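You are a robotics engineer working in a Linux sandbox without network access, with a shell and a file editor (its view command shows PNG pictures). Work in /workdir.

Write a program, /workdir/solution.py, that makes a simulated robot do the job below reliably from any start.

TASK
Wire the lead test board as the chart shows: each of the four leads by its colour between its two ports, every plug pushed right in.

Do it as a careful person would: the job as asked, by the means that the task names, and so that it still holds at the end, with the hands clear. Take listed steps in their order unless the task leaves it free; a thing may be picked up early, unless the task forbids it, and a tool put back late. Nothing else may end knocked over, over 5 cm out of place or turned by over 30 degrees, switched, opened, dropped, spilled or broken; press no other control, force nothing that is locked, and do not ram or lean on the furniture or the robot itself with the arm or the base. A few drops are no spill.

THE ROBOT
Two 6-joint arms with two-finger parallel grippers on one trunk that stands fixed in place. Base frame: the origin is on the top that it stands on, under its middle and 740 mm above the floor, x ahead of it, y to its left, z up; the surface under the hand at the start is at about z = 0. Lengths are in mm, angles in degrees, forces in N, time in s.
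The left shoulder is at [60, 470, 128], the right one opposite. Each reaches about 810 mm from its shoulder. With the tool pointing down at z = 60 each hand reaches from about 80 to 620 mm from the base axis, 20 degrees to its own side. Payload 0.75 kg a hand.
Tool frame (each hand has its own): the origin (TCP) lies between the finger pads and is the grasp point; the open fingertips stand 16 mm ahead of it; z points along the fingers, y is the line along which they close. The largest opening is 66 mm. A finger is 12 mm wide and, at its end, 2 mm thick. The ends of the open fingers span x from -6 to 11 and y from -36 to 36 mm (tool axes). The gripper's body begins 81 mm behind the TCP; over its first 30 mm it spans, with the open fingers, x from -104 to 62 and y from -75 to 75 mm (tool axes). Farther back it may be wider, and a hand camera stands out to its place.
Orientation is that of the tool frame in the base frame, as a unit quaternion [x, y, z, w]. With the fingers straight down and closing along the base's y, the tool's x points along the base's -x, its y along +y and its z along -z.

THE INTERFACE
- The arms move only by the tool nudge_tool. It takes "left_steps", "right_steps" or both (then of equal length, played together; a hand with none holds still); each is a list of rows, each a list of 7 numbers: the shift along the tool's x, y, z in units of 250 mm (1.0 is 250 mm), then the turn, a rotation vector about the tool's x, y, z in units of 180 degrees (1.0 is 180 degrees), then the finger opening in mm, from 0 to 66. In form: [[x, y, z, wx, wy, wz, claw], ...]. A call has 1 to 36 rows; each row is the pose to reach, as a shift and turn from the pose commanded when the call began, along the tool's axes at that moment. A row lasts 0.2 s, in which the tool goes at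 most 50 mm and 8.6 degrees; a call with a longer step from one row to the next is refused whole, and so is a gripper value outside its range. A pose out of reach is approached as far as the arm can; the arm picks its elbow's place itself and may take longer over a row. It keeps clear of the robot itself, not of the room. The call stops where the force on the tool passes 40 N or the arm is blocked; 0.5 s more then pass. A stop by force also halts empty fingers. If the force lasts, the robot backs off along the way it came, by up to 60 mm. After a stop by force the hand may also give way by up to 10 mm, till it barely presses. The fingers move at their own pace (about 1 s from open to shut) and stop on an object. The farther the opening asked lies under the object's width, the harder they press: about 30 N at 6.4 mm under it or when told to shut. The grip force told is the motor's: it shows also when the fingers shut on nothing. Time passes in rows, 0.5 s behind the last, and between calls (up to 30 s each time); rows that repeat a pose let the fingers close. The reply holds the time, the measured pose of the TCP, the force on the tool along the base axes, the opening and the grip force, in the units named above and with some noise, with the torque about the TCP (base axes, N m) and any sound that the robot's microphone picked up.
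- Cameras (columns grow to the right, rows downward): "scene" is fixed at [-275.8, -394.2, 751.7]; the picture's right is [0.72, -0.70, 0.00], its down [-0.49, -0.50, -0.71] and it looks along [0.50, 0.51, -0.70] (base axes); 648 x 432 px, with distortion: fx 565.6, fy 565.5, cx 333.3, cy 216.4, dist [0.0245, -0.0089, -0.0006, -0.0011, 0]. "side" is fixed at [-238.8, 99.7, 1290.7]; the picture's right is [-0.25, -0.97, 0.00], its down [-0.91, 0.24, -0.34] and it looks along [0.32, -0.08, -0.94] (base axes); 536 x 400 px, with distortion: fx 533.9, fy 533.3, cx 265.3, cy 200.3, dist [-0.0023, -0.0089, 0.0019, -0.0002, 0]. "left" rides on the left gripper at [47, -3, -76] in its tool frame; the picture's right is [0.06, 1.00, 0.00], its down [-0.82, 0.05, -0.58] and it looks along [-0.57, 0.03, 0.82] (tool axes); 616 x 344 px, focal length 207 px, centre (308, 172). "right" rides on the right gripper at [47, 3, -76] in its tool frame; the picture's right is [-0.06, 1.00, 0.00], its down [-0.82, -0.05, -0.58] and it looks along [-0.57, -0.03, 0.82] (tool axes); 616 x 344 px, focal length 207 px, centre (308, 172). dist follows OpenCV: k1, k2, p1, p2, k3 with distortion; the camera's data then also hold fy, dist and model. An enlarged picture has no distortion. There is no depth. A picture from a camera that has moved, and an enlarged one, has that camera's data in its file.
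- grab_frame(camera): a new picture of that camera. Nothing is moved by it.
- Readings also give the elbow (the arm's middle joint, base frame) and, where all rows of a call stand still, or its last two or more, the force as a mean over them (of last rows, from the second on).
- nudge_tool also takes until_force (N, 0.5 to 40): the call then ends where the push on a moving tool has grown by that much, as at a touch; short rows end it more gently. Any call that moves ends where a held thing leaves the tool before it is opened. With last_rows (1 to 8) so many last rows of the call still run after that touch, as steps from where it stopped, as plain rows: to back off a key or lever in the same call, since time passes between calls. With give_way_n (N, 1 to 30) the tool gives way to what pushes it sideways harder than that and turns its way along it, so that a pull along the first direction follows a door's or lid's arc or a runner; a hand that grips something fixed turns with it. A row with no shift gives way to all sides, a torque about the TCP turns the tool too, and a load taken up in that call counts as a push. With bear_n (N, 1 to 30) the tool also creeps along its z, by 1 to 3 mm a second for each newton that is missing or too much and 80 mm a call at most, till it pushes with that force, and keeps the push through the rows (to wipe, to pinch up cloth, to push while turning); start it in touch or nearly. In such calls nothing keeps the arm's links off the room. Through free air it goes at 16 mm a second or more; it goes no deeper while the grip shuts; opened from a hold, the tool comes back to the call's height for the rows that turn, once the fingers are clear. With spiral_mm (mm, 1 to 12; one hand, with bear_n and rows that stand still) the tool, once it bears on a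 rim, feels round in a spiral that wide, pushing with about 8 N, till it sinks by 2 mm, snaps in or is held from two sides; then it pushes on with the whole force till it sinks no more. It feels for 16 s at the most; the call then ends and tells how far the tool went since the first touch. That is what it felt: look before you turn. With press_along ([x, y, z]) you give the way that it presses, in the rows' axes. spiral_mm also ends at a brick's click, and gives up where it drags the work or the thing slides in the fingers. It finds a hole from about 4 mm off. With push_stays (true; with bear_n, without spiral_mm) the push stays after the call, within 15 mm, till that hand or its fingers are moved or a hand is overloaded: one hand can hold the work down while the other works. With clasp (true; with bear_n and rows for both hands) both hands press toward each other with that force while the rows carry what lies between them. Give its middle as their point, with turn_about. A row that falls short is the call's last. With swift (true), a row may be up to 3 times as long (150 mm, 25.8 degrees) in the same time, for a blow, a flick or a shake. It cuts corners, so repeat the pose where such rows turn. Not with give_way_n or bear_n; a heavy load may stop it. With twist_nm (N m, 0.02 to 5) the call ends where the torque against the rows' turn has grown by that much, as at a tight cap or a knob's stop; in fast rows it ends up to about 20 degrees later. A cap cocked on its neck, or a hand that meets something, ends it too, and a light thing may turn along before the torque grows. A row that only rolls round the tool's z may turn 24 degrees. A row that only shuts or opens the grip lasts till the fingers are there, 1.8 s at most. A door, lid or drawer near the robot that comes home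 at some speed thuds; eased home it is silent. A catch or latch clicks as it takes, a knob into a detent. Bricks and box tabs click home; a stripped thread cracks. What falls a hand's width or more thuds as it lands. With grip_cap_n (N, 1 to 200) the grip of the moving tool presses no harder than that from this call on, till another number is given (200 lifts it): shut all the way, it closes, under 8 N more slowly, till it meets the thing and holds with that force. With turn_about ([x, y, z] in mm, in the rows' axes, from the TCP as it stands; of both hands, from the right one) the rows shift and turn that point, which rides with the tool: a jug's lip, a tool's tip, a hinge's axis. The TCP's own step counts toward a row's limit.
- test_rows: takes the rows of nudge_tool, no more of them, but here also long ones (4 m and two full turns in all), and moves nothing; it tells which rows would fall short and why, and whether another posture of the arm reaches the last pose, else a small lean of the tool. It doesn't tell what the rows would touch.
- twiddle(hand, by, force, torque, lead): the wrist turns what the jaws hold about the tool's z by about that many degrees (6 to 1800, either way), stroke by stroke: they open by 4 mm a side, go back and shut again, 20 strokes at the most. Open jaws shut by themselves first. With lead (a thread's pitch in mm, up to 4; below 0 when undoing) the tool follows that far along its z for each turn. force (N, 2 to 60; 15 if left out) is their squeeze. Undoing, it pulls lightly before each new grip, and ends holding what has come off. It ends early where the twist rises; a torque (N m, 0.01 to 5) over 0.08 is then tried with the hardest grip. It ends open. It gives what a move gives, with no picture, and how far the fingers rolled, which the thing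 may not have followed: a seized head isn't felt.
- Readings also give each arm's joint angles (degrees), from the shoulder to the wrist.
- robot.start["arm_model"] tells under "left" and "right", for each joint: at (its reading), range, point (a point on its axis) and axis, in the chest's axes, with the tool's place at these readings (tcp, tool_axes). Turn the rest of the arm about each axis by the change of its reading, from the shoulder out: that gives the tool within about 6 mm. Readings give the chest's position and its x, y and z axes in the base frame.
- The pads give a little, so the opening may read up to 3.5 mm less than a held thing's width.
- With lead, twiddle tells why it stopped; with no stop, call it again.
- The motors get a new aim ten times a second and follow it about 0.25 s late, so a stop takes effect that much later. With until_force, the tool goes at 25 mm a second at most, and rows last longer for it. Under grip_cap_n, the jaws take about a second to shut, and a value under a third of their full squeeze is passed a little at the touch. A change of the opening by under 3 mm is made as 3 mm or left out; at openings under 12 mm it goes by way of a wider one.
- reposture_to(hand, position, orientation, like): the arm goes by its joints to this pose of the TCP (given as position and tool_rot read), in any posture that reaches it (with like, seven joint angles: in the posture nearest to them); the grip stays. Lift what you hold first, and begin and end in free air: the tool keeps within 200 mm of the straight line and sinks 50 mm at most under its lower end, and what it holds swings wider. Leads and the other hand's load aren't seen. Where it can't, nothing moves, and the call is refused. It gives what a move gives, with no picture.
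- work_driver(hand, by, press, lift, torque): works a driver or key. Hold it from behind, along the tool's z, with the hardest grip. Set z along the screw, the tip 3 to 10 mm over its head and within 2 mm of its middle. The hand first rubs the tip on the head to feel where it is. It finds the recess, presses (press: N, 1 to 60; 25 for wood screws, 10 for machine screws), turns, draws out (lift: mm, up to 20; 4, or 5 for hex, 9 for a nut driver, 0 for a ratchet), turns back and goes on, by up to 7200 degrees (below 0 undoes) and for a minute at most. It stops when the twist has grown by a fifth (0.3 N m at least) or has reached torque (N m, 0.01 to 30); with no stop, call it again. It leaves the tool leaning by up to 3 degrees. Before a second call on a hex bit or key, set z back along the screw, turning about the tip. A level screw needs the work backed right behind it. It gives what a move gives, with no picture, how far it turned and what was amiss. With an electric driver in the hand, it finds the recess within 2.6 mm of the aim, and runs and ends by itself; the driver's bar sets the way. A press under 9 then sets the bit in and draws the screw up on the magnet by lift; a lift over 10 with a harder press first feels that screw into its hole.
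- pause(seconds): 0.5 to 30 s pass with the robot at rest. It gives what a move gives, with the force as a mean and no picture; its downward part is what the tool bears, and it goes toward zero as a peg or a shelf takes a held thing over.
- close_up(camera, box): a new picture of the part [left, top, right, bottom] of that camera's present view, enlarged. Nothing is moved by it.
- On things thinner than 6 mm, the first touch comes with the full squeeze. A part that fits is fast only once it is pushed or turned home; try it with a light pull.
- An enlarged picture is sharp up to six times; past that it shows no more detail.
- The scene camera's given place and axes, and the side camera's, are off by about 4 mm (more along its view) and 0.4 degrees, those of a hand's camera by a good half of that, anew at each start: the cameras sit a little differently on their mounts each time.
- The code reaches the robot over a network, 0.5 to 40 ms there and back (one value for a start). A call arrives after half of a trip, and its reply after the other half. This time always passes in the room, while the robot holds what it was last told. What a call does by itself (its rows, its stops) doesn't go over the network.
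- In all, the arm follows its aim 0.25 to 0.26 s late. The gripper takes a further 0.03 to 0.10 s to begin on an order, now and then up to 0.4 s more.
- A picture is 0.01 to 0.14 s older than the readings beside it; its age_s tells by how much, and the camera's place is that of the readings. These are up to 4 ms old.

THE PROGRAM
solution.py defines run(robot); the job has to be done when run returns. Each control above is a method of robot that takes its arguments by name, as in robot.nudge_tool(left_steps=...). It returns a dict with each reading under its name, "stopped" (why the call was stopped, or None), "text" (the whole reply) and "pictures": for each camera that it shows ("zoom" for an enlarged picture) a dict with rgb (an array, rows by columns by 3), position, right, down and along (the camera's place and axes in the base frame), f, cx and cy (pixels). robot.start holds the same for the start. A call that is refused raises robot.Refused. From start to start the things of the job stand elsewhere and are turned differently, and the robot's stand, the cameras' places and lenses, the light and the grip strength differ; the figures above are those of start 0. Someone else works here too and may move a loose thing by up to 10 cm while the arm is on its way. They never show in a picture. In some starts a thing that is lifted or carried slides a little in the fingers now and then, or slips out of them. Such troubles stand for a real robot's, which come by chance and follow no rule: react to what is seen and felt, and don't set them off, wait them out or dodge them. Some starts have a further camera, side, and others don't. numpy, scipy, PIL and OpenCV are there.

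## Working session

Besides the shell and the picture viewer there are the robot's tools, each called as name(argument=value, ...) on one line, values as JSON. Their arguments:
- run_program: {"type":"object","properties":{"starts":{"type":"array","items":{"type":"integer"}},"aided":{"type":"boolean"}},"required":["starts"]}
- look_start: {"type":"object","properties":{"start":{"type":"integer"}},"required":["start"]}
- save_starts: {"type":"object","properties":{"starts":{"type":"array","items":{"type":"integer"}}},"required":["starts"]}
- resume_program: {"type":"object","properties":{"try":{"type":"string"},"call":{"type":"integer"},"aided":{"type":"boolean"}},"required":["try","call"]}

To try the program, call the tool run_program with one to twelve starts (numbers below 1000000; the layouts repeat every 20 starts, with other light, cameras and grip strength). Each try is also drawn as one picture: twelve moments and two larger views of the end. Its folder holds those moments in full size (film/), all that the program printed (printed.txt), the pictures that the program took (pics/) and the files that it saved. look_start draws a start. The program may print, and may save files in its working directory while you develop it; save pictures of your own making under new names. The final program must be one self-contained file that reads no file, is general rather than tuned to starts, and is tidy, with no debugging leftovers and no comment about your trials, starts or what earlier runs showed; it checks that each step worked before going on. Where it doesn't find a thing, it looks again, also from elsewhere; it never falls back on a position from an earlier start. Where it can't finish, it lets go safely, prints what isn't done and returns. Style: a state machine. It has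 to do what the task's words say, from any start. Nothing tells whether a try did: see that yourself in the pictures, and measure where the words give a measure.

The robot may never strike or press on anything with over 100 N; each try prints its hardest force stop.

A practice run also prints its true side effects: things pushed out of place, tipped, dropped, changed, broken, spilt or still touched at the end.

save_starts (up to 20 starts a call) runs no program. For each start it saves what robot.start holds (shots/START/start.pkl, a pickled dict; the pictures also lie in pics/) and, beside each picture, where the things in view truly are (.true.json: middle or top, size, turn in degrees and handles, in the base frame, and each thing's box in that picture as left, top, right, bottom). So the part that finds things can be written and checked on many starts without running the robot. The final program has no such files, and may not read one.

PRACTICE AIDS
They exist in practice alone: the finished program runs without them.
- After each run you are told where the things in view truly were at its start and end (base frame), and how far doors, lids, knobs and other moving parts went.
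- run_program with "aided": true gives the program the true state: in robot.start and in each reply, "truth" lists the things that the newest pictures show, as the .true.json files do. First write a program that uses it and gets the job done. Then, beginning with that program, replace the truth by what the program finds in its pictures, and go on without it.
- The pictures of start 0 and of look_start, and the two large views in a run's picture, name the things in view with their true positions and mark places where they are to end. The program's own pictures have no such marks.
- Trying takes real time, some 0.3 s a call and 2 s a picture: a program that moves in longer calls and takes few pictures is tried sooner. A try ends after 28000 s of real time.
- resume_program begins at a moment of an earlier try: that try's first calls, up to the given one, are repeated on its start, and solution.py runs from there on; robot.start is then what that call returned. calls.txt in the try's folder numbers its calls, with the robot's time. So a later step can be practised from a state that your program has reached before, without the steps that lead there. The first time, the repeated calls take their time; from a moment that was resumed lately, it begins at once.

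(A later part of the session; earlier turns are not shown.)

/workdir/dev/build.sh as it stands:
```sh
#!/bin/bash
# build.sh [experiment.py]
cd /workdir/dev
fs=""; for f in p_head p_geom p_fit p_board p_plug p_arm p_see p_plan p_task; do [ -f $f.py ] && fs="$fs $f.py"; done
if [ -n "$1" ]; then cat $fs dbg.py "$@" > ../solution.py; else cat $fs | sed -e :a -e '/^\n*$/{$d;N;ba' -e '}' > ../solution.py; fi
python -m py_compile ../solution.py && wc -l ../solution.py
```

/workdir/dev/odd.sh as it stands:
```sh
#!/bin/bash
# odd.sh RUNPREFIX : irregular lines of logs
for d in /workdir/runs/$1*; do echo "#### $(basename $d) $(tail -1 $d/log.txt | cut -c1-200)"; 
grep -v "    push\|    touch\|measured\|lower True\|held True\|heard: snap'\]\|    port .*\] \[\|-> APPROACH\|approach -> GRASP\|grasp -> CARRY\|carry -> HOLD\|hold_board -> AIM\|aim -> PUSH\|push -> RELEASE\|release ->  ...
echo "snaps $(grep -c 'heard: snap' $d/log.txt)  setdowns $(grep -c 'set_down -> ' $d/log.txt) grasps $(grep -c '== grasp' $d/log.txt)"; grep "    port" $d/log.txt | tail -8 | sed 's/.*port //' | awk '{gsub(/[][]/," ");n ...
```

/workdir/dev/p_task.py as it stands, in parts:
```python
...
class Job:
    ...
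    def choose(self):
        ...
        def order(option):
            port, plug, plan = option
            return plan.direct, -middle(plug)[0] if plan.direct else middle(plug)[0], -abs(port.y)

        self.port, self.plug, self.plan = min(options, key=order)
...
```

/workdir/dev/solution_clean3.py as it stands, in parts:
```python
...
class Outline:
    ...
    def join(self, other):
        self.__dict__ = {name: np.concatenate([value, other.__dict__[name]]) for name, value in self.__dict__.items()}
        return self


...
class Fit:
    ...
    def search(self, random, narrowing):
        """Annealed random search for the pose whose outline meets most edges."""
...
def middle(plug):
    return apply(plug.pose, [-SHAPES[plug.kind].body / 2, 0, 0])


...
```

```bash
cd /workdir/dev; cat > seq.py <<'E'
import sys,glob,re
for d in sorted(sum((glob.glob(f'/workdir/runs/{p}*') for p in sys.argv[1:]),[]),key=lambda d:(int(d.split('start')[1])%20,d)):
    out=[];cur=None
    for l in open(d+'/log.txt'):
        m=re.search(r'-> GRASP .*?(red|blue|green|yellow) (\w+) \(([-\d]+),([-\d]+),\d+\) (-?\d+)',l)
        if m: cur=m.group(1)[0]+m.group(2)[0]; at=f'({m.group(3)},{m.group(4)},{m.group(5)})'
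        m=re.search(r'set_down -> CHOOSE \w+ \w+ \(([-\d]+),([-\d]+),\d+\) (-?\d+)',l)
        if m: out.append(f'{cur}>({m.group(1)},{m.group(2)},{m.group(3)})')
        if 'push -> RELEASE' in l: out.append(cur.upper()+(at if cur[0]=='r' else ''))
        if 'heard: pop' in l: out.append('POP')
        if 'passed its limit' in l: out.append('STOP')
        if 'left the tool' in l: out.append('SLIP')
    print(d.split('start')[1],' '.join(out))
E
python seq.py 032 033
```

```text
400 GJ GJ bn>(0,-50,-75) BN BW YB YW rw>(-80,0,45) rn>(-80,75,45) RN(-81,74,53) RW(-83,16,-10)
420 GJ GJ bn>(0,-50,-75) BN BW YB YW rw>(-80,0,45) rn>(-80,75,45) RN(-82,76,53) rw>(-80,0,-15) RW(-82,2,-16)
440 GJ GJ bn>(0,-50,-75) BN BW YB YW rw>(-80,0,45) rn>(-20,-25,30) RN(-22,-22,33) RW(-88,17,22)
500 GJ GJ bn>(0,-50,-75) BN BW YB YW rw>(-80,0,45) rn>(-120,-50,15) RW(-84,-9,57) rn>(-100,0,-60) RN(-99,2,-61)
520 GJ GJ bn>(0,-50,-75) BN BW YB YW rw>(-80,0,45) rn>(-120,-50,15) rw>(-100,25,45) RW(-100,25,47) RN(-104,1,-61) POP RW(54,120,-9)
402 GJ GJ bn>(-20,0,-90) BN BW yb>(-60,0,-75) YB YW rw>(-100,50,75) rn>(-40,125,75) RN(-41,124,76) RW(-106,53,54)
502 GJ GJ bn>(-20,0,-90) BN BW yb>(-80,25,-75) YB YW rw>(-100,50,75) rn>(-120,125,60) RW(-96,55,50) rn>(-80,125,60) RN(-78,134,103)
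403 GJ GJ bn>(0,-50,60) BN BW YB YW RN(-87,-68,90) RW(-153,-65,165)
503 GJ GJ bn>(0,-50,60) BN BW YB YW RN(-87,-67,90) RW(-149,-65,160)
404 GJ GJ bn>(-20,-25,-90) BN BW yb>(-80,0,-75) YB YW rw>(-100,50,75) rn>(-40,125,75) RN(-42,124,75) RW(-105,53,54)
504 GJ GJ bn>(-20,-25,-90) BN BW yb>(-40,0,-75) YB YW rw>(-100,50,75) rn>(-120,125,60) SLIP rw>(-120,125,60) RW(-90,72,53) rn>(-80,125,60) RN(-74,139,102)
406 GJ GJ bn>(-20,0,-90) BN BW YB YW rw>(-100,75,75) rn>(-40,100,75) POP RN(-42,99,74) RW(-106,79,54) STOP YB
506 GJ GJ bn>(-20,0,-90) BN BW YB YW rw>(-100,75,75) rn>(-120,0,0) RW(-102,69,69) rn>(-100,75,75) RN(-101,71,95)
309 GJ GJ bn>(-20,0,-90) BN BW yb>(-80,25,-75) YB YW rw>(-120,50,60) rn>(-60,75,75) RN(-62,74,75) RW(-124,56,42)
509 GJ GJ bn>(-20,0,-90) BN BW yb>(-80,25,-75) YB YW rw>(-120,50,60) rn>(-60,125,75) RN(-62,120,75) RW(-122,54,45)
511 GJ GJ bn>(-20,-75,-90) bn>(0,-25,15) BN bw>(-20,50,-90) BW YB YW rw>(-120,0,45) rn>(-60,0,60) RN(-61,-3,60) RW(-124,9,33)
412 GJ GJ bn>(-20,-125,-90) BN STOP BW YB YW RN(-88,-68,90) RW(-150,-64,163)
512 GJ GJ bn>(0,-25,60) BN BW YB YW RN(-87,-67,90) RW(-152,-65,161)
413 GJ GJ bn>(0,-50,-75) BN BW YB YW rw>(-120,25,60) rn>(-60,50,75) RN(-61,50,74) RW(-126,30,47)
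513 GJ GJ bn>(0,-25,-60) BN BW YB YW rw>(-120,25,60) rn>(-60,125,75) RN(-61,127,76) RW(-126,28,51)
417 GJ GJ bn>(-20,-100,-90) BN BW YB YW rn>(-80,-25,75) RN(-82,-25,77) RW(-154,-63,164)
517 GJ GJ bn>(0,0,75) bn>(0,-50,15) BN BW STOP YB YW rn>(-80,-25,75) RN(-83,-24,76) RW(-153,-65,161)
419 GJ GJ bn>(0,-50,-75) BN BW YB YW rw>(-120,0,45) rn>(-60,0,60) RN(-61,-1,60) RW(-122,8,26)
519 GJ GJ bn>(0,-50,-75) BN BW YB YW rw>(-120,0,45) rn>(-60,0,60) RN(-61,-0,60) RW(-121,10,24)
```

```bash
cd /workdir/dev; python - <<'E'
s=open('p_task.py').read()
old='''            return plan.direct, -middle(plug)[0] if plan.direct else middle(plug)[0], -abs(port.y)
'''
new='''            cord_on_top = plan.direct and port is self.port and self.tries["set down", port] > 0
            return plan.direct, not cord_on_top, -middle(plug)[0] if plan.direct else middle(plug)[0], -abs(port.y)
'''
assert old in s; open('p_task.py','w').write(s.replace(old,new))
E
./build.sh trace.py; awk 'length>120' p_*.py
```

```text
1909 ../solution.py
```

run_program(starts=[700,720,740,760,702,722,704,724,706,726,718,738])

```text
start 700: the program ran to its end; ended at 540 s after 416 calls; force stops 0; side effects: none; picture: runs/037_start700/film.png
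truly, at the start (base frame, mm): red lead middle [155.0, -214.0, 10.0]; red wide plug middle [124.0, -73.0, 13.0], turned 4.0 degrees; red narrow plug middle [168.0, -69.0, 13.0], turned 4.0 degrees; yellow lead middle [129.0, 213.0, 10.0]; yellow wide plug middle [116.0, 68.0, 13.0], turned -176.0 degrees; yellow barrel plug middle [160.0, 71.0, 14.0], turned -176.0 degrees; blue lead middle [225.0, 218.0, 10.0]; blue wide plug middle [212.0, 74.0, 13.0], turned -176.0 degrees; blue narrow plug middle [256.0, 76.0, 13.0], turned -176.0 degrees; green lead middle [251.0, -208.0, 10.0]; green jack plug middle [220.0, -63.0, 14.0], turned 4.0 degrees; green jack plug middle [264.0, -61.0, 14.0], turned 4.0 degrees; lead test board middle [250.0, 6.0, 69.0], turned -86.0 degrees; wiring chart middle [544.0, 55.0, 133.0], turned -91.0 degrees; blue polishing cloth middle [308.0, 524.0, 18.0], its own corners [[249.0, 597.0, 9.0], [287.0, 515.0, 1.0], [296.0, 469.0, 4.0], [362.0, 604.0, 1.0]], 26% lying open
truly, at the end (base frame, mm): red lead middle [168.0, 197.0, 20.0]; red wide plug middle [298.0, 126.0, 40.0], turned -86.0 degrees; red narrow plug middle [289.0, 281.0, 40.0], turned -86.0 degrees; yellow lead middle [223.0, 126.0, 28.0]; yellow wide plug middle [292.0, 227.0, 40.0], turned -86.0 degrees; yellow barrel plug middle [308.0, -43.0, 40.0], turned -87.0 degrees; blue lead middle [260.0, -32.0, 20.0]; blue wide plug middle [301.0, 72.0, 40.0], turned -86.0 degrees; blue narrow plug middle [319.0, -208.0, 40.0], turned -87.0 degrees; green lead middle [245.0, -224.0, 22.0]; green jack plug middle [315.0, -97.0, 40.0], turned -86.0 degrees; green jack plug middle [325.0, -262.0, 40.0], turned -87.0 degrees; blue polishing cloth middle [308.0, 524.0,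 18.0], its own corners [[249.0, 597.0, 9.0], [287.0, 515.0, 1.0], [296.0, 469.0, 4.0], [362.0, 604.0, 1.0]], 26% lying open; purple t-shirt middle [369.0, -567.0, 44.0], its own corners (two of the hem, then the upper outer ends) [[462.0, -559.0, 4.0], [358.0, -586.0, 2.0], [449.0, -439.0, 12.0], [437.0, -627.0, 1.0]], the middle of its top edge [258.0, -536.0, 4.0], 12% lying open; lead test board middle [251.0, 6.0, 69.0], turned -86.0 degrees
All eight plugs are in as the chart shows.

start 720: the program ran to its end; ended at 535 s after 411 calls; force stops 0; side effects: none; picture: runs/037_start720/film.png
truly, at the start (base frame, mm): red lead middle [155.0, -214.0, 10.0]; red wide plug middle [124.0, -73.0, 13.0], turned 4.0 degrees; red narrow plug middle [168.0, -69.0, 13.0], turned 3.0 degrees; yellow lead middle [129.0, 213.0, 10.0]; yellow wide plug middle [116.0, 68.0, 13.0], turned -176.0 degrees; yellow barrel plug middle [160.0, 71.0, 14.0], turned -176.0 degrees; blue lead middle [225.0, 218.0, 10.0]; blue wide plug middle [212.0, 74.0, 13.0], turned -176.0 degrees; blue narrow plug middle [256.0, 76.0, 13.0], turned -177.0 degrees; green lead middle [251.0, -208.0, 10.0]; green jack plug middle [220.0, -63.0, 14.0], turned 4.0 degrees; green jack plug middle [264.0, -61.0, 14.0], turned 4.0 degrees; lead test board middle [250.0, 6.0, 69.0], turned -86.0 degrees; wiring chart middle [544.0, 55.0, 133.0], turned -91.0 degrees; blue polishing cloth middle [309.0, 524.0, 18.0], its own corners [[249.0, 597.0, 9.0], [287.0, 515.0, 1.0], [296.0, 469.0, 4.0], [362.0, 604.0, 1.0]], 26% lying open
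truly, at the end (base frame, mm): red lead middle [159.0, 189.0, 29.0]; red wide plug middle [298.0, 126.0, 41.0], turned 93.0 degrees; red narrow plug middle [289.0, 280.0, 40.0], turned -86.0 degrees; yellow lead middle [222.0, 129.0, 30.0]; yellow wide plug middle [292.0, 227.0, 40.0], turned -87.0 degrees; yellow barrel plug middle [308.0, -44.0, 40.0], turned -87.0 degrees; blue lead middle [259.0, -30.0, 20.0]; blue wide plug middle [301.0, 72.0, 40.0], turned -88.0 degrees; blue narrow plug middle [319.0, -208.0, 40.0], turned -88.0 degrees; green lead middle [247.0, -223.0, 22.0]; green jack plug middle [315.0, -98.0, 40.0], turned -86.0 degrees; green jack plug middle [325.0, -262.0, 40.0], turned -87.0 degrees; blue polishing cloth middle [309.0, 524.0, 18.0], its own corners [[249.0, 597.0, 9.0], [287.0, 515.0, 1.0], [296.0, 469.0, 4.0], [362.0, 604.0, 1.0]], 26% lying open; purple t-shirt middle [368.0, -568.0, 44.0], its own corners (two of the hem, then the upper outer ends) [[462.0, -560.0, 4.0], [358.0, -587.0, 2.0], [449.0, -439.0, 12.0], [437.0, -627.0, 1.0]], the middle of its top edge [258.0, -536.0, 4.0], 12% lying open; lead test board middle [251.0, 6.0, 69.0], turned -86.0 degrees
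All eight plugs are in as the chart shows.

start 740: the program ran to its end; ended at 505 s after 387 calls; force stops 0; side effects: none; picture: runs/037_start740/film.png
truly, at the start (base frame, mm): red lead middle [155.0, -214.0, 10.0]; red wide plug middle [124.0, -73.0, 13.0], turned 4.0 degrees; red narrow plug middle [168.0, -69.0, 13.0], turned 4.0 degrees; yellow lead middle [129.0, 213.0, 10.0]; yellow wide plug middle [116.0, 68.0, 13.0], turned -176.0 degrees; yellow barrel plug middle [160.0, 71.0, 14.0], turned -176.0 degrees; blue lead middle [225.0, 218.0, 10.0]; blue wide plug middle [212.0, 74.0, 13.0], turned -176.0 degrees; blue narrow plug middle [256.0, 76.0, 13.0], turned -176.0 degrees; green lead middle [251.0, -208.0, 10.0]; green jack plug middle [220.0, -63.0, 14.0], turned 4.0 degrees; green jack plug middle [264.0, -61.0, 14.0], turned 4.0 degrees; lead test board middle [250.0, 6.0, 69.0], turned -86.0 degrees; wiring chart middle [544.0, 55.0, 133.0], turned -91.0 degrees
truly, at the end (base frame, mm): red lead middle [158.0, 190.0, 29.0]; red wide plug middle [298.0, 126.0, 41.0], turned 94.0 degrees; red narrow plug middle [289.0, 281.0, 40.0], turned -86.0 degrees; yellow lead middle [221.0, 130.0, 31.0]; yellow wide plug middle [291.0, 227.0, 40.0], turned -86.0 degrees; yellow barrel plug middle [308.0, -44.0, 40.0], turned -87.0 degrees; blue lead middle [257.0, -31.0, 20.0]; blue wide plug middle [301.0, 72.0, 40.0], turned -87.0 degrees; blue narrow plug middle [319.0, -208.0, 40.0], turned -87.0 degrees; green lead middle [246.0, -224.0, 23.0]; green jack plug middle [315.0, -98.0, 40.0], turned -86.0 degrees; green jack plug middle [325.0, -262.0, 40.0], turned -87.0 degrees; blue polishing cloth middle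 [308.0, 524.0, 18.0], its own corners [[249.0, 597.0, 9.0], [287.0, 515.0, 1.0], [296.0, 469.0, 4.0], [362.0, 604.0, 1.0]], 26% lying open; purple t-shirt middle [369.0, -567.0, 44.0], its own corners (two of the hem, then the upper outer ends) [[462.0, -559.0, 4.0], [358.0, -586.0, 2.0], [449.0, -439.0, 12.0], [437.0, -627.0, 1.0]], the middle of its top edge [258.0, -536.0, 4.0], 12% lying open; lead test board middle [251.0, 6.0, 69.0], turned -86.0 degrees
All eight plugs are in as the chart shows.

start 760: the program ran to its end; ended at 539 s after 421 calls; force stops 0; side effects: none; picture: runs/037_start760/film.png
truly, at the start (base frame, mm): red lead middle [155.0, -214.0, 10.0]; red wide plug middle [124.0, -73.0, 13.0], turned 4.0 degrees; red narrow plug middle [168.0, -69.0, 13.0], turned 4.0 degrees; yellow lead middle [129.0, 213.0, 10.0]; yellow wide plug middle [116.0, 68.0, 13.0], turned -176.0 degrees; yellow barrel plug middle [160.0, 71.0, 14.0], turned -176.0 degrees; blue lead middle [225.0, 218.0, 10.0]; blue wide plug middle [212.0, 74.0, 13.0], turned -176.0 degrees; blue narrow plug middle [256.0, 76.0, 13.0], turned -176.0 degrees; green lead middle [251.0, -208.0, 10.0]; green jack plug middle [220.0, -63.0, 14.0], turned 4.0 degrees; green jack plug middle [264.0, -61.0, 14.0], turned 4.0 degrees; lead test board middle [250.0, 6.0, 69.0], turned -86.0 degrees; wiring chart middle [544.0, 55.0, 133.0], turned -91.0 degrees; blue polishing cloth middle [308.0, 524.0, 18.0], its own corners [[249.0, 597.0, 9.0], [287.0, 515.0, 1.0], [296.0, 469.0, 4.0], [362.0, 604.0, 1.0]], 26% lying open
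truly, at the end (base frame, mm): red lead middle [158.0, 189.0, 29.0]; red wide plug middle [298.0, 126.0, 41.0], turned 94.0 degrees; red narrow plug middle [289.0, 280.0, 40.0], turned -86.0 degrees; yellow lead middle [222.0, 130.0, 31.0]; yellow wide plug middle [292.0, 227.0, 40.0], turned -87.0 degrees; yellow barrel plug middle [308.0, -43.0, 40.0], turned -87.0 degrees; blue lead middle [261.0, -31.0, 21.0]; blue wide plug middle [301.0, 72.0, 40.0], turned -86.0 degrees; blue narrow plug middle [319.0, -208.0, 40.0], turned -87.0 degrees; green lead middle [244.0, -221.0, 21.0]; green jack plug middle [315.0, -98.0, 40.0], turned -86.0 degrees; green jack plug middle [325.0, -262.0, 40.0], turned -87.0 degrees; blue polishing cloth middle [308.0, 524.0, 18.0], its own corners [[249.0, 597.0, 9.0], [287.0, 515.0, 1.0], [296.0, 469.0, 4.0], [362.0, 604.0, 1.0]], 26% lying open; purple t-shirt middle [369.0, -567.0, 44.0], its own corners (two of the hem, then the upper outer ends) [[462.0, -559.0, 4.0], [358.0, -586.0, 2.0], [449.0, -439.0, 12.0], [437.0, -627.0, 1.0]], the middle of its top edge [258.0, -536.0, 4.0], 12% lying open; lead test board middle [251.0, 6.0, 69.0], turned -86.0 degrees
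All eight plugs are in as the chart shows.

start 702: the program ran to its end; ended at 584 s after 446 calls; force stops 0; side effects: none; picture: runs/037_start702/film.png
truly, at the start (base frame, mm): red lead middle [230.0, -254.0, 10.0]; red wide plug middle [213.0, -110.0, 13.0], turned -2.0 degrees; red narrow plug middle [257.0, -110.0, 13.0], turned -2.0 degrees; yellow lead middle [243.0, 174.0, 10.0]; yellow wide plug middle [217.0, 31.0, 13.0], turned 178.0 degrees; yellow barrel plug middle [261.0, 29.0, 14.0], turned 178.0 degrees; blue lead middle [339.0, 171.0, 10.0]; blue wide plug middle [313.0, 28.0, 13.0], turned 178.0 degrees; blue narrow plug middle [357.0, 26.0, 13.0], turned 178.0 degrees; green lead middle [326.0, -257.0, 10.0]; green jack plug middle [309.0, -109.0, 14.0], turned -2.0 degrees; green jack plug middle [353.0, -111.0, 14.0], turned -2.0 degrees; lead test board middle [345.0, -43.0, 69.0], turned -92.0 degrees; wiring chart middle [632.0, 4.0, 133.0], turned -92.0 degrees
truly, at the end (base frame, mm): red lead middle [310.0, 118.0, 22.0]; red wide plug middle [404.0, 73.0, 40.0], turned -92.0 degrees; red narrow plug middle [409.0, 228.0, 40.0], turned -92.0 degrees; yellow lead middle [337.0, 76.0, 23.0]; yellow wide plug middle [407.0, 173.0, 40.0], turned -92.0 degrees; yellow barrel plug middle [398.0, -98.0, 40.0], turned -92.0 degrees; blue lead middle [350.0, -81.0, 20.0]; blue wide plug middle [402.0, 18.0, 40.0], turned -92.0 degrees; blue narrow plug middle [394.0, -263.0, 40.0], turned -92.0 degrees; green lead middle [319.0, -271.0, 22.0]; green jack plug middle [400.0, -152.0, 40.0], turned -91.0 degrees; green jack plug middle [395.0, -316.0, 40.0], turned -92.0 degrees; blue polishing cloth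 middle [409.0, 474.0, 18.0], its own corners [[349.0, 547.0, 9.0], [387.0, 465.0, 1.0], [396.0, 419.0, 4.0], [462.0, 554.0, 1.0]], 26% lying open; lead test board middle [346.0, -43.0, 69.0], turned -92.0 degrees; purple t-shirt middle [468.0, -618.0, 44.0], its own corners (two of the hem, then the upper outer ends) [[562.0, -610.0, 4.0], [458.0, -637.0, 2.0], [549.0, -489.0, 12.0], [537.0, -677.0, 1.0]], the middle of its top edge [358.0, -586.0, 4.0], 12% lying open; wiring chart middle [632.0, 4.0, 133.0], turned -92.0 degrees
All eight plugs are in as the chart shows.

start 722: the program ran to its end; ended at 601 s after 440 calls; force stops 0; side effects: none; picture: runs/037_start722/film.png
truly, at the start (base frame, mm): red lead middle [230.0, -254.0, 10.0]; red wide plug middle [213.0, -110.0, 13.0], turned -2.0 degrees; red narrow plug middle [257.0, -110.0, 13.0], turned -2.0 degrees; yellow lead middle [243.0, 174.0, 10.0]; yellow wide plug middle [217.0, 31.0, 13.0], turned 178.0 degrees; yellow barrel plug middle [261.0, 29.0, 14.0], turned 178.0 degrees; blue lead middle [339.0, 171.0, 10.0]; blue wide plug middle [313.0, 28.0, 13.0], turned 178.0 degrees; blue narrow plug middle [357.0, 26.0, 13.0], turned 178.0 degrees; green lead middle [326.0, -257.0, 10.0]; green jack plug middle [309.0, -109.0, 14.0], turned -2.0 degrees; green jack plug middle [353.0, -111.0, 14.0], turned -2.0 degrees; lead test board middle [345.0, -43.0, 69.0], turned -92.0 degrees; wiring chart middle [632.0, 4.0, 133.0], turned -92.0 degrees; blue polishing cloth middle [409.0, 474.0, 18.0], its own corners [[349.0, 547.0, 9.0], [387.0, 465.0, 1.0], [396.0, 419.0, 4.0], [462.0, 554.0, 1.0]], 26% lying open
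truly, at the end (base frame, mm): red lead middle [310.0, 111.0, 22.0]; red wide plug middle [403.0, 72.0, 40.0], turned -92.0 degrees; red narrow plug middle [409.0, 227.0, 40.0], turned -92.0 degrees; yellow lead middle [331.0, 83.0, 30.0]; yellow wide plug middle [406.0, 173.0, 40.0], turned -92.0 degrees; yellow barrel plug middle [398.0, -98.0, 40.0], turned -92.0 degrees; blue lead middle [349.0, -79.0, 20.0]; blue wide plug middle [402.0, 18.0, 40.0], turned -92.0 degrees; blue narrow plug middle [394.0, -263.0, 40.0], turned -92.0 degrees; green lead middle [320.0, -273.0, 22.0]; green jack plug middle [400.0, -152.0, 40.0], turned -91.0 degrees; green jack plug middle [395.0, -317.0, 40.0], turned -92.0 degrees; blue polishing cloth middle [409.0, 474.0, 18.0], its own corners [[349.0, 547.0, 9.0], [387.0, 465.0, 1.0], [396.0, 419.0, 4.0], [462.0, 554.0, 1.0]], 26% lying open; lead test board middle [345.0, -43.0, 69.0], turned -92.0 degrees; purple t-shirt middle [468.0, -618.0, 44.0], its own corners (two of the hem, then the upper outer ends) [[562.0, -610.0, 4.0], [458.0, -637.0, 2.0], [549.0, -489.0, 12.0], [537.0, -677.0, 1.0]], the middle of its top edge [358.0, -586.0, 4.0], 12% lying open; wiring chart middle [632.0, 4.0, 133.0], turned -92.0 degrees
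All eight plugs are in as the chart shows.

start 704: the program ran to its end; ended at 557 s after 428 calls; force stops 0; side effects: none; picture: runs/037_start704/film.png
truly, at the start (base frame, mm): red lead middle [252.0, -243.0, 10.0]; red wide plug middle [233.0, -100.0, 13.0], turned -1.0 degrees; red narrow plug middle [277.0, -100.0, 13.0], turned -1.0 degrees; yellow lead middle [262.0, 185.0, 10.0]; yellow wide plug middle [237.0, 41.0, 13.0], turned 179.0 degrees; yellow barrel plug middle [280.0, 40.0, 14.0], turned 179.0 degrees; blue lead middle [358.0, 182.0, 10.0]; blue wide plug middle [332.0, 39.0, 13.0], turned 179.0 degrees; blue narrow plug middle [376.0, 38.0, 13.0], turned 179.0 degrees; green lead middle [348.0, -245.0, 10.0]; green jack plug middle [329.0, -98.0, 14.0], turned -1.0 degrees; green jack plug middle [373.0, -99.0, 14.0], turned -1.0 degrees; lead test board middle [365.0, -32.0, 69.0], turned -91.0 degrees; wiring chart middle [645.0, -35.0, 133.0], turned -90.0 degrees
truly, at the end (base frame, mm): red lead middle [330.0, 118.0, 20.0]; red wide plug middle [423.0, 84.0, 40.0], turned -91.0 degrees; red narrow plug middle [427.0, 238.0, 40.0], turned -90.0 degrees; yellow lead middle [354.0, 90.0, 26.0]; yellow wide plug middle [425.0, 185.0, 40.0], turned -91.0 degrees; yellow barrel plug middle [419.0, -86.0, 40.0], turned -92.0 degrees; blue lead middle [371.0, -68.0, 21.0]; blue wide plug middle [422.0, 30.0, 40.0], turned -92.0 degrees; blue narrow plug middle [416.0, -251.0, 40.0], turned -92.0 degrees; green lead middle [338.0, -260.0, 22.0]; green jack plug middle [421.0, -140.0, 40.0], turned -91.0 degrees; green jack plug middle [417.0, -305.0, 40.0], turned -92.0 degrees; blue polishing cloth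 middle [409.0, 474.0, 18.0], its own corners [[349.0, 547.0, 9.0], [387.0, 465.0, 1.0], [396.0, 419.0, 4.0], [462.0, 554.0, 1.0]], 26% lying open; purple t-shirt middle [468.0, -618.0, 44.0], its own corners (two of the hem, then the upper outer ends) [[562.0, -610.0, 4.0], [458.0, -637.0, 2.0], [549.0, -489.0, 12.0], [537.0, -677.0, 1.0]], the middle of its top edge [358.0, -586.0, 4.0], 12% lying open; lead test board middle [366.0, -32.0, 69.0], turned -91.0 degrees
All eight plugs are in as the chart shows.

start 724: the program ran to its end; ended at 590 s after 457 calls; force stops 0; side effects: none; picture: runs/037_start724/film.png
truly, at the start (base frame, mm): red lead middle [252.0, -243.0, 10.0]; red wide plug middle [233.0, -99.0, 13.0], turned -1.0 degrees; red narrow plug middle [277.0, -100.0, 13.0], turned -1.0 degrees; yellow lead middle [261.0, 185.0, 10.0]; yellow wide plug middle [236.0, 42.0, 13.0], turned 179.0 degrees; yellow barrel plug middle [280.0, 40.0, 14.0], turned 179.0 degrees; blue lead middle [358.0, 182.0, 10.0]; blue wide plug middle [332.0, 39.0, 13.0], turned 179.0 degrees; blue narrow plug middle [376.0, 38.0, 13.0], turned 179.0 degrees; green lead middle [348.0, -245.0, 10.0]; green jack plug middle [329.0, -98.0, 14.0], turned -1.0 degrees; green jack plug middle [373.0, -99.0, 14.0], turned -1.0 degrees; lead test board middle [365.0, -32.0, 69.0], turned -91.0 degrees; wiring chart middle [645.0, -35.0, 133.0], turned -90.0 degrees; purple t-shirt middle [469.0, -617.0, 44.0], its own corners (two of the hem, then the upper outer ends) [[562.0, -609.0, 4.0], [458.0, -636.0, 2.0], [549.0, -489.0, 12.0], [537.0, -677.0, 1.0]], the middle of its top edge [358.0, -586.0, 4.0], 12% lying open
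truly, at the end (base frame, mm): red lead middle [330.0, 121.0, 20.0]; red wide plug middle [423.0, 84.0, 40.0], turned -91.0 degrees; red narrow plug middle [427.0, 239.0, 40.0], turned -91.0 degrees; yellow lead middle [356.0, 86.0, 24.0]; yellow wide plug middle [425.0, 185.0, 40.0], turned -90.0 degrees; yellow barrel plug middle [419.0, -86.0, 40.0], turned -92.0 degrees; blue lead middle [370.0, -69.0, 21.0]; blue wide plug middle [422.0, 30.0, 40.0], turned -91.0 degrees; blue narrow plug middle [416.0, -250.0, 40.0], turned -92.0 degrees; green lead middle [330.0, -255.0, 20.0]; green jack plug middle [421.0, -140.0, 40.0], turned -91.0 degrees; green jack plug middle [418.0, -305.0, 40.0], turned -92.0 degrees; blue polishing cloth middle [408.0, 474.0, 18.0], its own corners [[349.0, 547.0, 9.0], [387.0, 465.0, 1.0], [396.0, 419.0, 4.0], [462.0, 554.0, 1.0]], 26% lying open; purple t-shirt middle [469.0, -617.0, 44.0], its own corners (two of the hem, then the upper outer ends) [[562.0, -609.0, 4.0], [458.0, -636.0, 2.0], [549.0, -489.0, 12.0], [537.0, -677.0, 1.0]], the middle of its top edge [358.0, -586.0, 4.0], 12% lying open; lead test board middle [366.0, -32.0, 69.0], turned -91.0 degrees
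All eight plugs are in as the chart shows.

start 706: the program ran to its end; ended at 602 s after 453 calls; force stops 0; side effects: none; picture: runs/037_start706/film.png
truly, at the start (base frame, mm): red lead middle [231.0, -266.0, 10.0]; red wide plug middle [212.0, -122.0, 13.0], turned -1.0 degrees; red narrow plug middle [256.0, -122.0, 13.0], turned -1.0 degrees; yellow lead middle [241.0, 163.0, 10.0]; yellow wide plug middle [215.0, 19.0, 13.0], turned 179.0 degrees; yellow barrel plug middle [259.0, 18.0, 14.0], turned 179.0 degrees; blue lead middle [337.0, 160.0, 10.0]; blue wide plug middle [311.0, 17.0, 13.0], turned 179.0 degrees; blue narrow plug middle [355.0, 15.0, 13.0], turned 179.0 degrees; green lead middle [327.0, -268.0, 10.0]; green jack plug middle [308.0, -121.0, 14.0], turned -1.0 degrees; green jack plug middle [352.0, -122.0, 14.0], turned -1.0 degrees; lead test board middle [344.0, -54.0, 69.0], turned -91.0 degrees; wiring chart middle [637.0, -33.0, 133.0], turned -87.0 degrees
truly, at the end (base frame, mm): red lead middle [325.0, 87.0, 21.0]; red wide plug middle [402.0, 61.0, 41.0], turned -91.0 degrees; red narrow plug middle [406.0, 216.0, 40.0], turned -92.0 degrees; yellow lead middle [338.0, 62.0, 24.0]; yellow wide plug middle [405.0, 162.0, 40.0], turned -91.0 degrees; yellow barrel plug middle [398.0, -109.0, 40.0], turned -92.0 degrees; blue lead middle [350.0, -92.0, 22.0]; blue wide plug middle [401.0, 7.0, 40.0], turned -92.0 degrees; blue narrow plug middle [395.0, -274.0, 40.0], turned -92.0 degrees; green lead middle [308.0, -276.0, 20.0]; green jack plug middle [400.0, -163.0, 40.0], turned -91.0 degrees; green jack plug middle [396.0, -328.0, 40.0], turned -92.0 degrees; blue polishing cloth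 middle [409.0, 474.0, 18.0], its own corners [[349.0, 547.0, 9.0], [387.0, 465.0, 1.0], [396.0, 419.0, 4.0], [462.0, 554.0, 1.0]], 26% lying open; purple t-shirt middle [468.0, -618.0, 44.0], its own corners (two of the hem, then the upper outer ends) [[562.0, -610.0, 4.0], [458.0, -637.0, 2.0], [549.0, -489.0, 12.0], [537.0, -677.0, 1.0]], the middle of its top edge [358.0, -586.0, 4.0], 12% lying open; lead test board middle [345.0, -55.0, 69.0], turned -91.0 degrees
All eight plugs are in as the chart shows.

start 726: the program ran to its end; ended at 568 s after 425 calls; force stops 0; side effects: none; picture: runs/037_start726/film.png
truly, at the start (base frame, mm): red lead middle [231.0, -266.0, 10.0]; red wide plug middle [212.0, -122.0, 13.0], turned -1.0 degrees; red narrow plug middle [256.0, -122.0, 13.0], turned -1.0 degrees; yellow lead middle [241.0, 163.0, 10.0]; yellow wide plug middle [215.0, 19.0, 13.0], turned 179.0 degrees; yellow barrel plug middle [259.0, 18.0, 14.0], turned 179.0 degrees; blue lead middle [337.0, 160.0, 10.0]; blue wide plug middle [311.0, 17.0, 13.0], turned 179.0 degrees; blue narrow plug middle [355.0, 15.0, 13.0], turned 179.0 degrees; green lead middle [327.0, -268.0, 10.0]; green jack plug middle [308.0, -121.0, 14.0], turned -1.0 degrees; green jack plug middle [352.0, -122.0, 14.0], turned -1.0 degrees; lead test board middle [344.0, -54.0, 69.0], turned -91.0 degrees; wiring chart middle [637.0, -33.0, 133.0], turned -87.0 degrees
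truly, at the end (base frame, mm): red lead middle [325.0, 86.0, 21.0]; red wide plug middle [402.0, 61.0, 41.0], turned -91.0 degrees; red narrow plug middle [407.0, 216.0, 40.0], turned -91.0 degrees; yellow lead middle [338.0, 63.0, 23.0]; yellow wide plug middle [405.0, 162.0, 40.0], turned -91.0 degrees; yellow barrel plug middle [398.0, -109.0, 40.0], turned -92.0 degrees; blue lead middle [349.0, -92.0, 21.0]; blue wide plug middle [401.0, 7.0, 40.0], turned -92.0 degrees; blue narrow plug middle [395.0, -274.0, 40.0], turned -92.0 degrees; green lead middle [308.0, -278.0, 20.0]; green jack plug middle [400.0, -163.0, 40.0], turned -91.0 degrees; green jack plug middle [396.0, -328.0, 40.0], turned -92.0 degrees; blue polishing cloth middle [409.0, 474.0, 18.0], its own corners [[349.0, 547.0, 9.0], [387.0, 465.0, 1.0], [396.0, 419.0, 4.0], [462.0, 554.0, 1.0]], 26% lying open; purple t-shirt middle [468.0, -618.0, 44.0], its own corners (two of the hem, then the upper outer ends) [[562.0, -610.0, 4.0], [458.0, -637.0, 2.0], [549.0, -489.0, 12.0], [537.0, -677.0, 1.0]], the middle of its top edge [358.0, -586.0, 4.0], 12% lying open; lead test board middle [345.0, -55.0, 69.0], turned -91.0 degrees
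All eight plugs are in as the chart shows.

start 718: the program ran to its end; ended at 634 s after 487 calls; force stops 0; side effects: none; picture: runs/037_start718/film.png
truly, at the start (base frame, mm): red lead middle [259.0, -211.0, 10.0]; red wide plug middle [234.0, -69.0, 13.0], turned 1.0 degrees; red narrow plug middle [278.0, -67.0, 13.0], turned 1.0 degrees; yellow lead middle [250.0, 217.0, 10.0]; yellow wide plug middle [231.0, 72.0, 13.0], turned -179.0 degrees; yellow barrel plug middle [275.0, 73.0, 14.0], turned -179.0 degrees; blue lead middle [346.0, 218.0, 10.0]; blue wide plug middle [327.0, 74.0, 13.0], turned -179.0 degrees; blue narrow plug middle [371.0, 74.0, 13.0], turned -179.0 degrees; green lead middle [355.0, -210.0, 10.0]; green jack plug middle [330.0, -63.0, 14.0], turned 1.0 degrees; green jack plug middle [374.0, -62.0, 14.0], turned 1.0 degrees; lead test board middle [362.0, 4.0, 69.0], turned -89.0 degrees; wiring chart middle [646.0, 1.0, 133.0], turned -88.0 degrees; blue polishing cloth middle [409.0, 524.0, 18.0], its own corners [[349.0, 597.0, 9.0], [387.0, 515.0, 1.0], [396.0, 469.0, 4.0], [462.0, 604.0, 1.0]], 26% lying open
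truly, at the end (base frame, mm): red lead middle [325.0, 151.0, 21.0]; red wide plug middle [415.0, 123.0, 41.0], turned -89.0 degrees; red narrow plug middle [413.0, 277.0, 40.0], turned -87.0 degrees; yellow lead middle [344.0, 121.0, 26.0]; yellow wide plug middle [413.0, 223.0, 40.0], turned -89.0 degrees; yellow barrel plug middle [419.0, -47.0, 40.0], turned -89.0 degrees; blue lead middle [372.0, -31.0, 20.0]; blue wide plug middle [416.0, 69.0, 40.0], turned -89.0 degrees; blue narrow plug middle [423.0, -212.0, 40.0], turned -89.0 degrees; green lead middle [348.0, -225.0, 22.0]; green jack plug middle [423.0, -102.0, 40.0], turned -88.0 degrees; green jack plug middle [426.0, -266.0, 40.0], turned -89.0 degrees; blue polishing cloth middle [409.0, 524.0, 18.0], its own corners [[349.0, 597.0, 9.0], [387.0, 515.0, 1.0], [396.0, 469.0, 4.0], [462.0, 604.0, 1.0]], 26% lying open; purple t-shirt middle [468.0, -568.0, 44.0], its own corners (two of the hem, then the upper outer ends) [[562.0, -560.0, 4.0], [458.0, -587.0, 2.0], [549.0, -439.0, 12.0], [537.0, -627.0, 1.0]], the middle of its top edge [358.0, -536.0, 4.0], 12% lying open; lead test board middle [363.0, 5.0, 69.0], turned -89.0 degrees
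All eight plugs are in as the chart shows.

start 738: the program ran to its end; ended at 543 s after 404 calls; force stops 0; side effects: none; picture: runs/037_start738/film.png
truly, at the start (base frame, mm): red lead middle [259.0, -211.0, 10.0]; red wide plug middle [234.0, -69.0, 13.0], turned 1.0 degrees; red narrow plug middle [278.0, -67.0, 13.0], turned 1.0 degrees; yellow lead middle [250.0, 217.0, 10.0]; yellow wide plug middle [231.0, 72.0, 13.0], turned -179.0 degrees; yellow barrel plug middle [275.0, 73.0, 14.0], turned -179.0 degrees; blue lead middle [346.0, 218.0, 10.0]; blue wide plug middle [327.0, 74.0, 13.0], turned -179.0 degrees; blue narrow plug middle [371.0, 74.0, 13.0], turned -179.0 degrees; green lead middle [355.0, -209.0, 10.0]; green jack plug middle [330.0, -63.0, 14.0], turned 1.0 degrees; green jack plug middle [374.0, -62.0, 14.0], turned 1.0 degrees; lead test board middle [362.0, 5.0, 69.0], turned -89.0 degrees; wiring chart middle [646.0, 1.0, 133.0], turned -88.0 degrees; blue polishing cloth middle [408.0, 524.0, 18.0], its own corners [[349.0, 597.0, 9.0], [387.0, 515.0, 1.0], [396.0, 469.0, 4.0], [462.0, 604.0, 1.0]], 26% lying open
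truly, at the end (base frame, mm): red lead middle [323.0, 152.0, 21.0]; red wide plug middle [415.0, 123.0, 40.0], turned -89.0 degrees; red narrow plug middle [413.0, 277.0, 40.0], turned -87.0 degrees; yellow lead middle [342.0, 121.0, 27.0]; yellow wide plug middle [413.0, 223.0, 40.0], turned -89.0 degrees; yellow barrel plug middle [418.0, -47.0, 40.0], turned -90.0 degrees; blue lead middle [369.0, -32.0, 21.0]; blue wide plug middle [416.0, 69.0, 40.0], turned -89.0 degrees; blue narrow plug middle [422.0, -212.0, 40.0], turned -89.0 degrees; green lead middle [337.0, -221.0, 21.0]; green jack plug middle [423.0, -101.0, 40.0], turned -88.0 degrees; green jack plug middle [426.0, -266.0, 40.0], turned -89.0 degrees; blue polishing cloth middle [408.0, 524.0, 18.0], its own corners [[349.0, 597.0, 9.0], [387.0, 515.0, 1.0], [396.0, 469.0, 4.0], [462.0, 604.0, 1.0]], 26% lying open; purple t-shirt middle [469.0, -567.0, 44.0], its own corners (two of the hem, then the upper outer ends) [[562.0, -559.0, 4.0], [458.0, -586.0, 2.0], [549.0, -439.0, 12.0], [537.0, -627.0, 1.0]], the middle of its top edge [358.0, -536.0, 4.0], 12% lying open; lead test board middle [363.0, 5.0, 69.0], turned -89.0 degrees
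All eight plugs are in as the chart shows.
```

```bash
cd /workdir/dev; python seq.py 037; ./odd.sh 037 120 | grep "####\|snaps\|push_home\|aim -> SET"; grep "red " ../runs/037_start720/log.txt | tail -8 | cut -c1-150
```

```text
700 GJ GJ bn>(0,-50,-75) BN BW YB YW rw>(-80,0,45) rn>(-100,100,30) RN(-100,99,40) RW(-75,27,-77)
720 GJ GJ bn>(0,-50,-75) BN BW YB YW rw>(-80,0,45) rn>(-100,100,30) RN(-102,98,40) RW(-78,21,-33)
740 GJ GJ bn>(0,-50,-75) BN BW YB YW rw>(-80,0,45) rn>(-100,100,30) RN(-103,96,39) RW(-79,23,-31)
760 GJ GJ bn>(0,-50,-75) BN BW YB YW rw>(-80,0,45) rn>(-100,100,30) RN(-103,99,40) RW(-79,21,-31)
702 GJ GJ bn>(-20,0,-90) BN BW yb>(-80,25,-75) YB YW rw>(-100,50,75) rn>(-120,125,60) RN(-121,123,69) RW(-105,68,2)
722 GJ GJ bn>(-20,0,-90) BN BW yb>(-60,25,-75) YB YW rw>(-100,50,75) rn>(-120,125,60) RN(-119,123,68) RW(-99,71,-22)
704 GJ GJ bn>(-20,-25,-90) BN BW yb>(-40,0,-75) YB YW rw>(-100,50,75) rn>(-120,125,60) RN(-119,125,70) RW(-103,70,-3)
724 GJ GJ bn>(-20,-25,-90) bn>(-20,-50,-90) BN BW yb>(-40,0,-75) YB YW rw>(-100,50,75) rn>(-120,125,60) RN(-121,125,69) RW(-103,69,-4)
706 GJ GJ bn>(-20,0,-90) BN BW YB YW rw>(-100,75,75) rn>(-60,125,75) RN(-62,120,75) RW(-106,79,52)
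726 GJ GJ bn>(-20,0,-90) BN BW YB YW rw>(-100,75,75) rn>(-60,125,75) RN(-63,121,75) RW(-106,80,52)
718 GJ GJ bn>(-20,-50,-90) BN bw>(0,50,0) BW YB YW rw>(-100,25,75) rn>(-120,100,60) RN(-119,98,68) RW(-104,52,1)
738 GJ GJ bn>(-20,-50,-90) BN BW YB YW rw>(-100,25,75) rn>(-120,100,60) RN(-121,98,69) RW(-105,55,-0)
#### 037_start700 [416] cpu 22.26 {}
snaps 8  setdowns 3 grasps 11
#### 037_start702 [446] cpu 25.81 {'approach PHONE DOCK POWER': 6, 'search PHONE DOCK POWER': 2}
snaps 8  setdowns 4 grasps 12
#### 037_start704 [428] cpu 23.43 {}
snaps 8  setdowns 4 grasps 12
#### 037_start706 [453] cpu 23.41 {}
[142] == push_home -> RELEASE  t=177.5
snaps 8  setdowns 3 grasps 11
#### 037_start718 [487] cpu 25.07 {'stroke POWER PACK OUT B': 17}
[229] == aim -> SET_DOWN  t=301.0
snaps 8  setdowns 4 grasps 12
#### 037_start720 [411] cpu 22.59 {}
snaps 8  setdowns 3 grasps 11
#### 037_start722 [440] cpu 31.87 {'approach PHONE DOCK POWER': 4, 'approach POWER PACK OUT A': 5}
snaps 8  setdowns 4 grasps 12
#### 037_start724 [457] cpu 25.06 {'set down SPEAKER POWER': 2}
snaps 8  setdowns 5 grasps 13
#### 037_start726 [425] cpu 21.79 {}
snaps 8  setdowns 3 grasps 11
#### 037_start738 [404] cpu 21.52 {}
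snaps 8  setdowns 3 grasps 11
#### 037_start740 [387] cpu 21.71 {}
snaps 8  setdowns 3 grasps 11
#### 037_start760 [421] cpu 22.86 {}
snaps 8  setdowns 3 grasps 11
[321] == choose -> APPROACH METER IN red narrow (-100,100,13) 30 m0.70 left direct=True [-103.   98.   27.] z[ 0.3   0.17 -0.94] t=420.5
[327]     measured red narrow (-102,98,13) 40 m0.87
[327] == approach -> GRASP METER IN red narrow (-102,98,13) 40 m0.87 left direct=True [-105.   96.   27.] z[ 0.26  0.22 -0.94] t=428.2
[356] == choose -> APPROACH POWER PACK OUT A red wide (-80,0,13) 45 m0.70 left direct=True [-83.  -3.  27.] z[ 0.24  0.24 -0.94] t=470.3
[361]     measured red wide (-79,22,13) -33 m0.94
[361] == choose -> APPROACH POWER PACK OUT A red wide (-79,22,13) -33 m0.94 left direct=True [-82.  24.  27.] z[ 0.29 -0.19 -0.94] t=474.6
[366]     measured red wide (-78,21,13) -33 m0.87
[366] == approach -> GRASP POWER PACK OUT A red wide (-78,21,13) -33 m0.87 left direct=True [-81.  23.  27.] z[ 0.29 -0.18 -0.94] t=481.3
```

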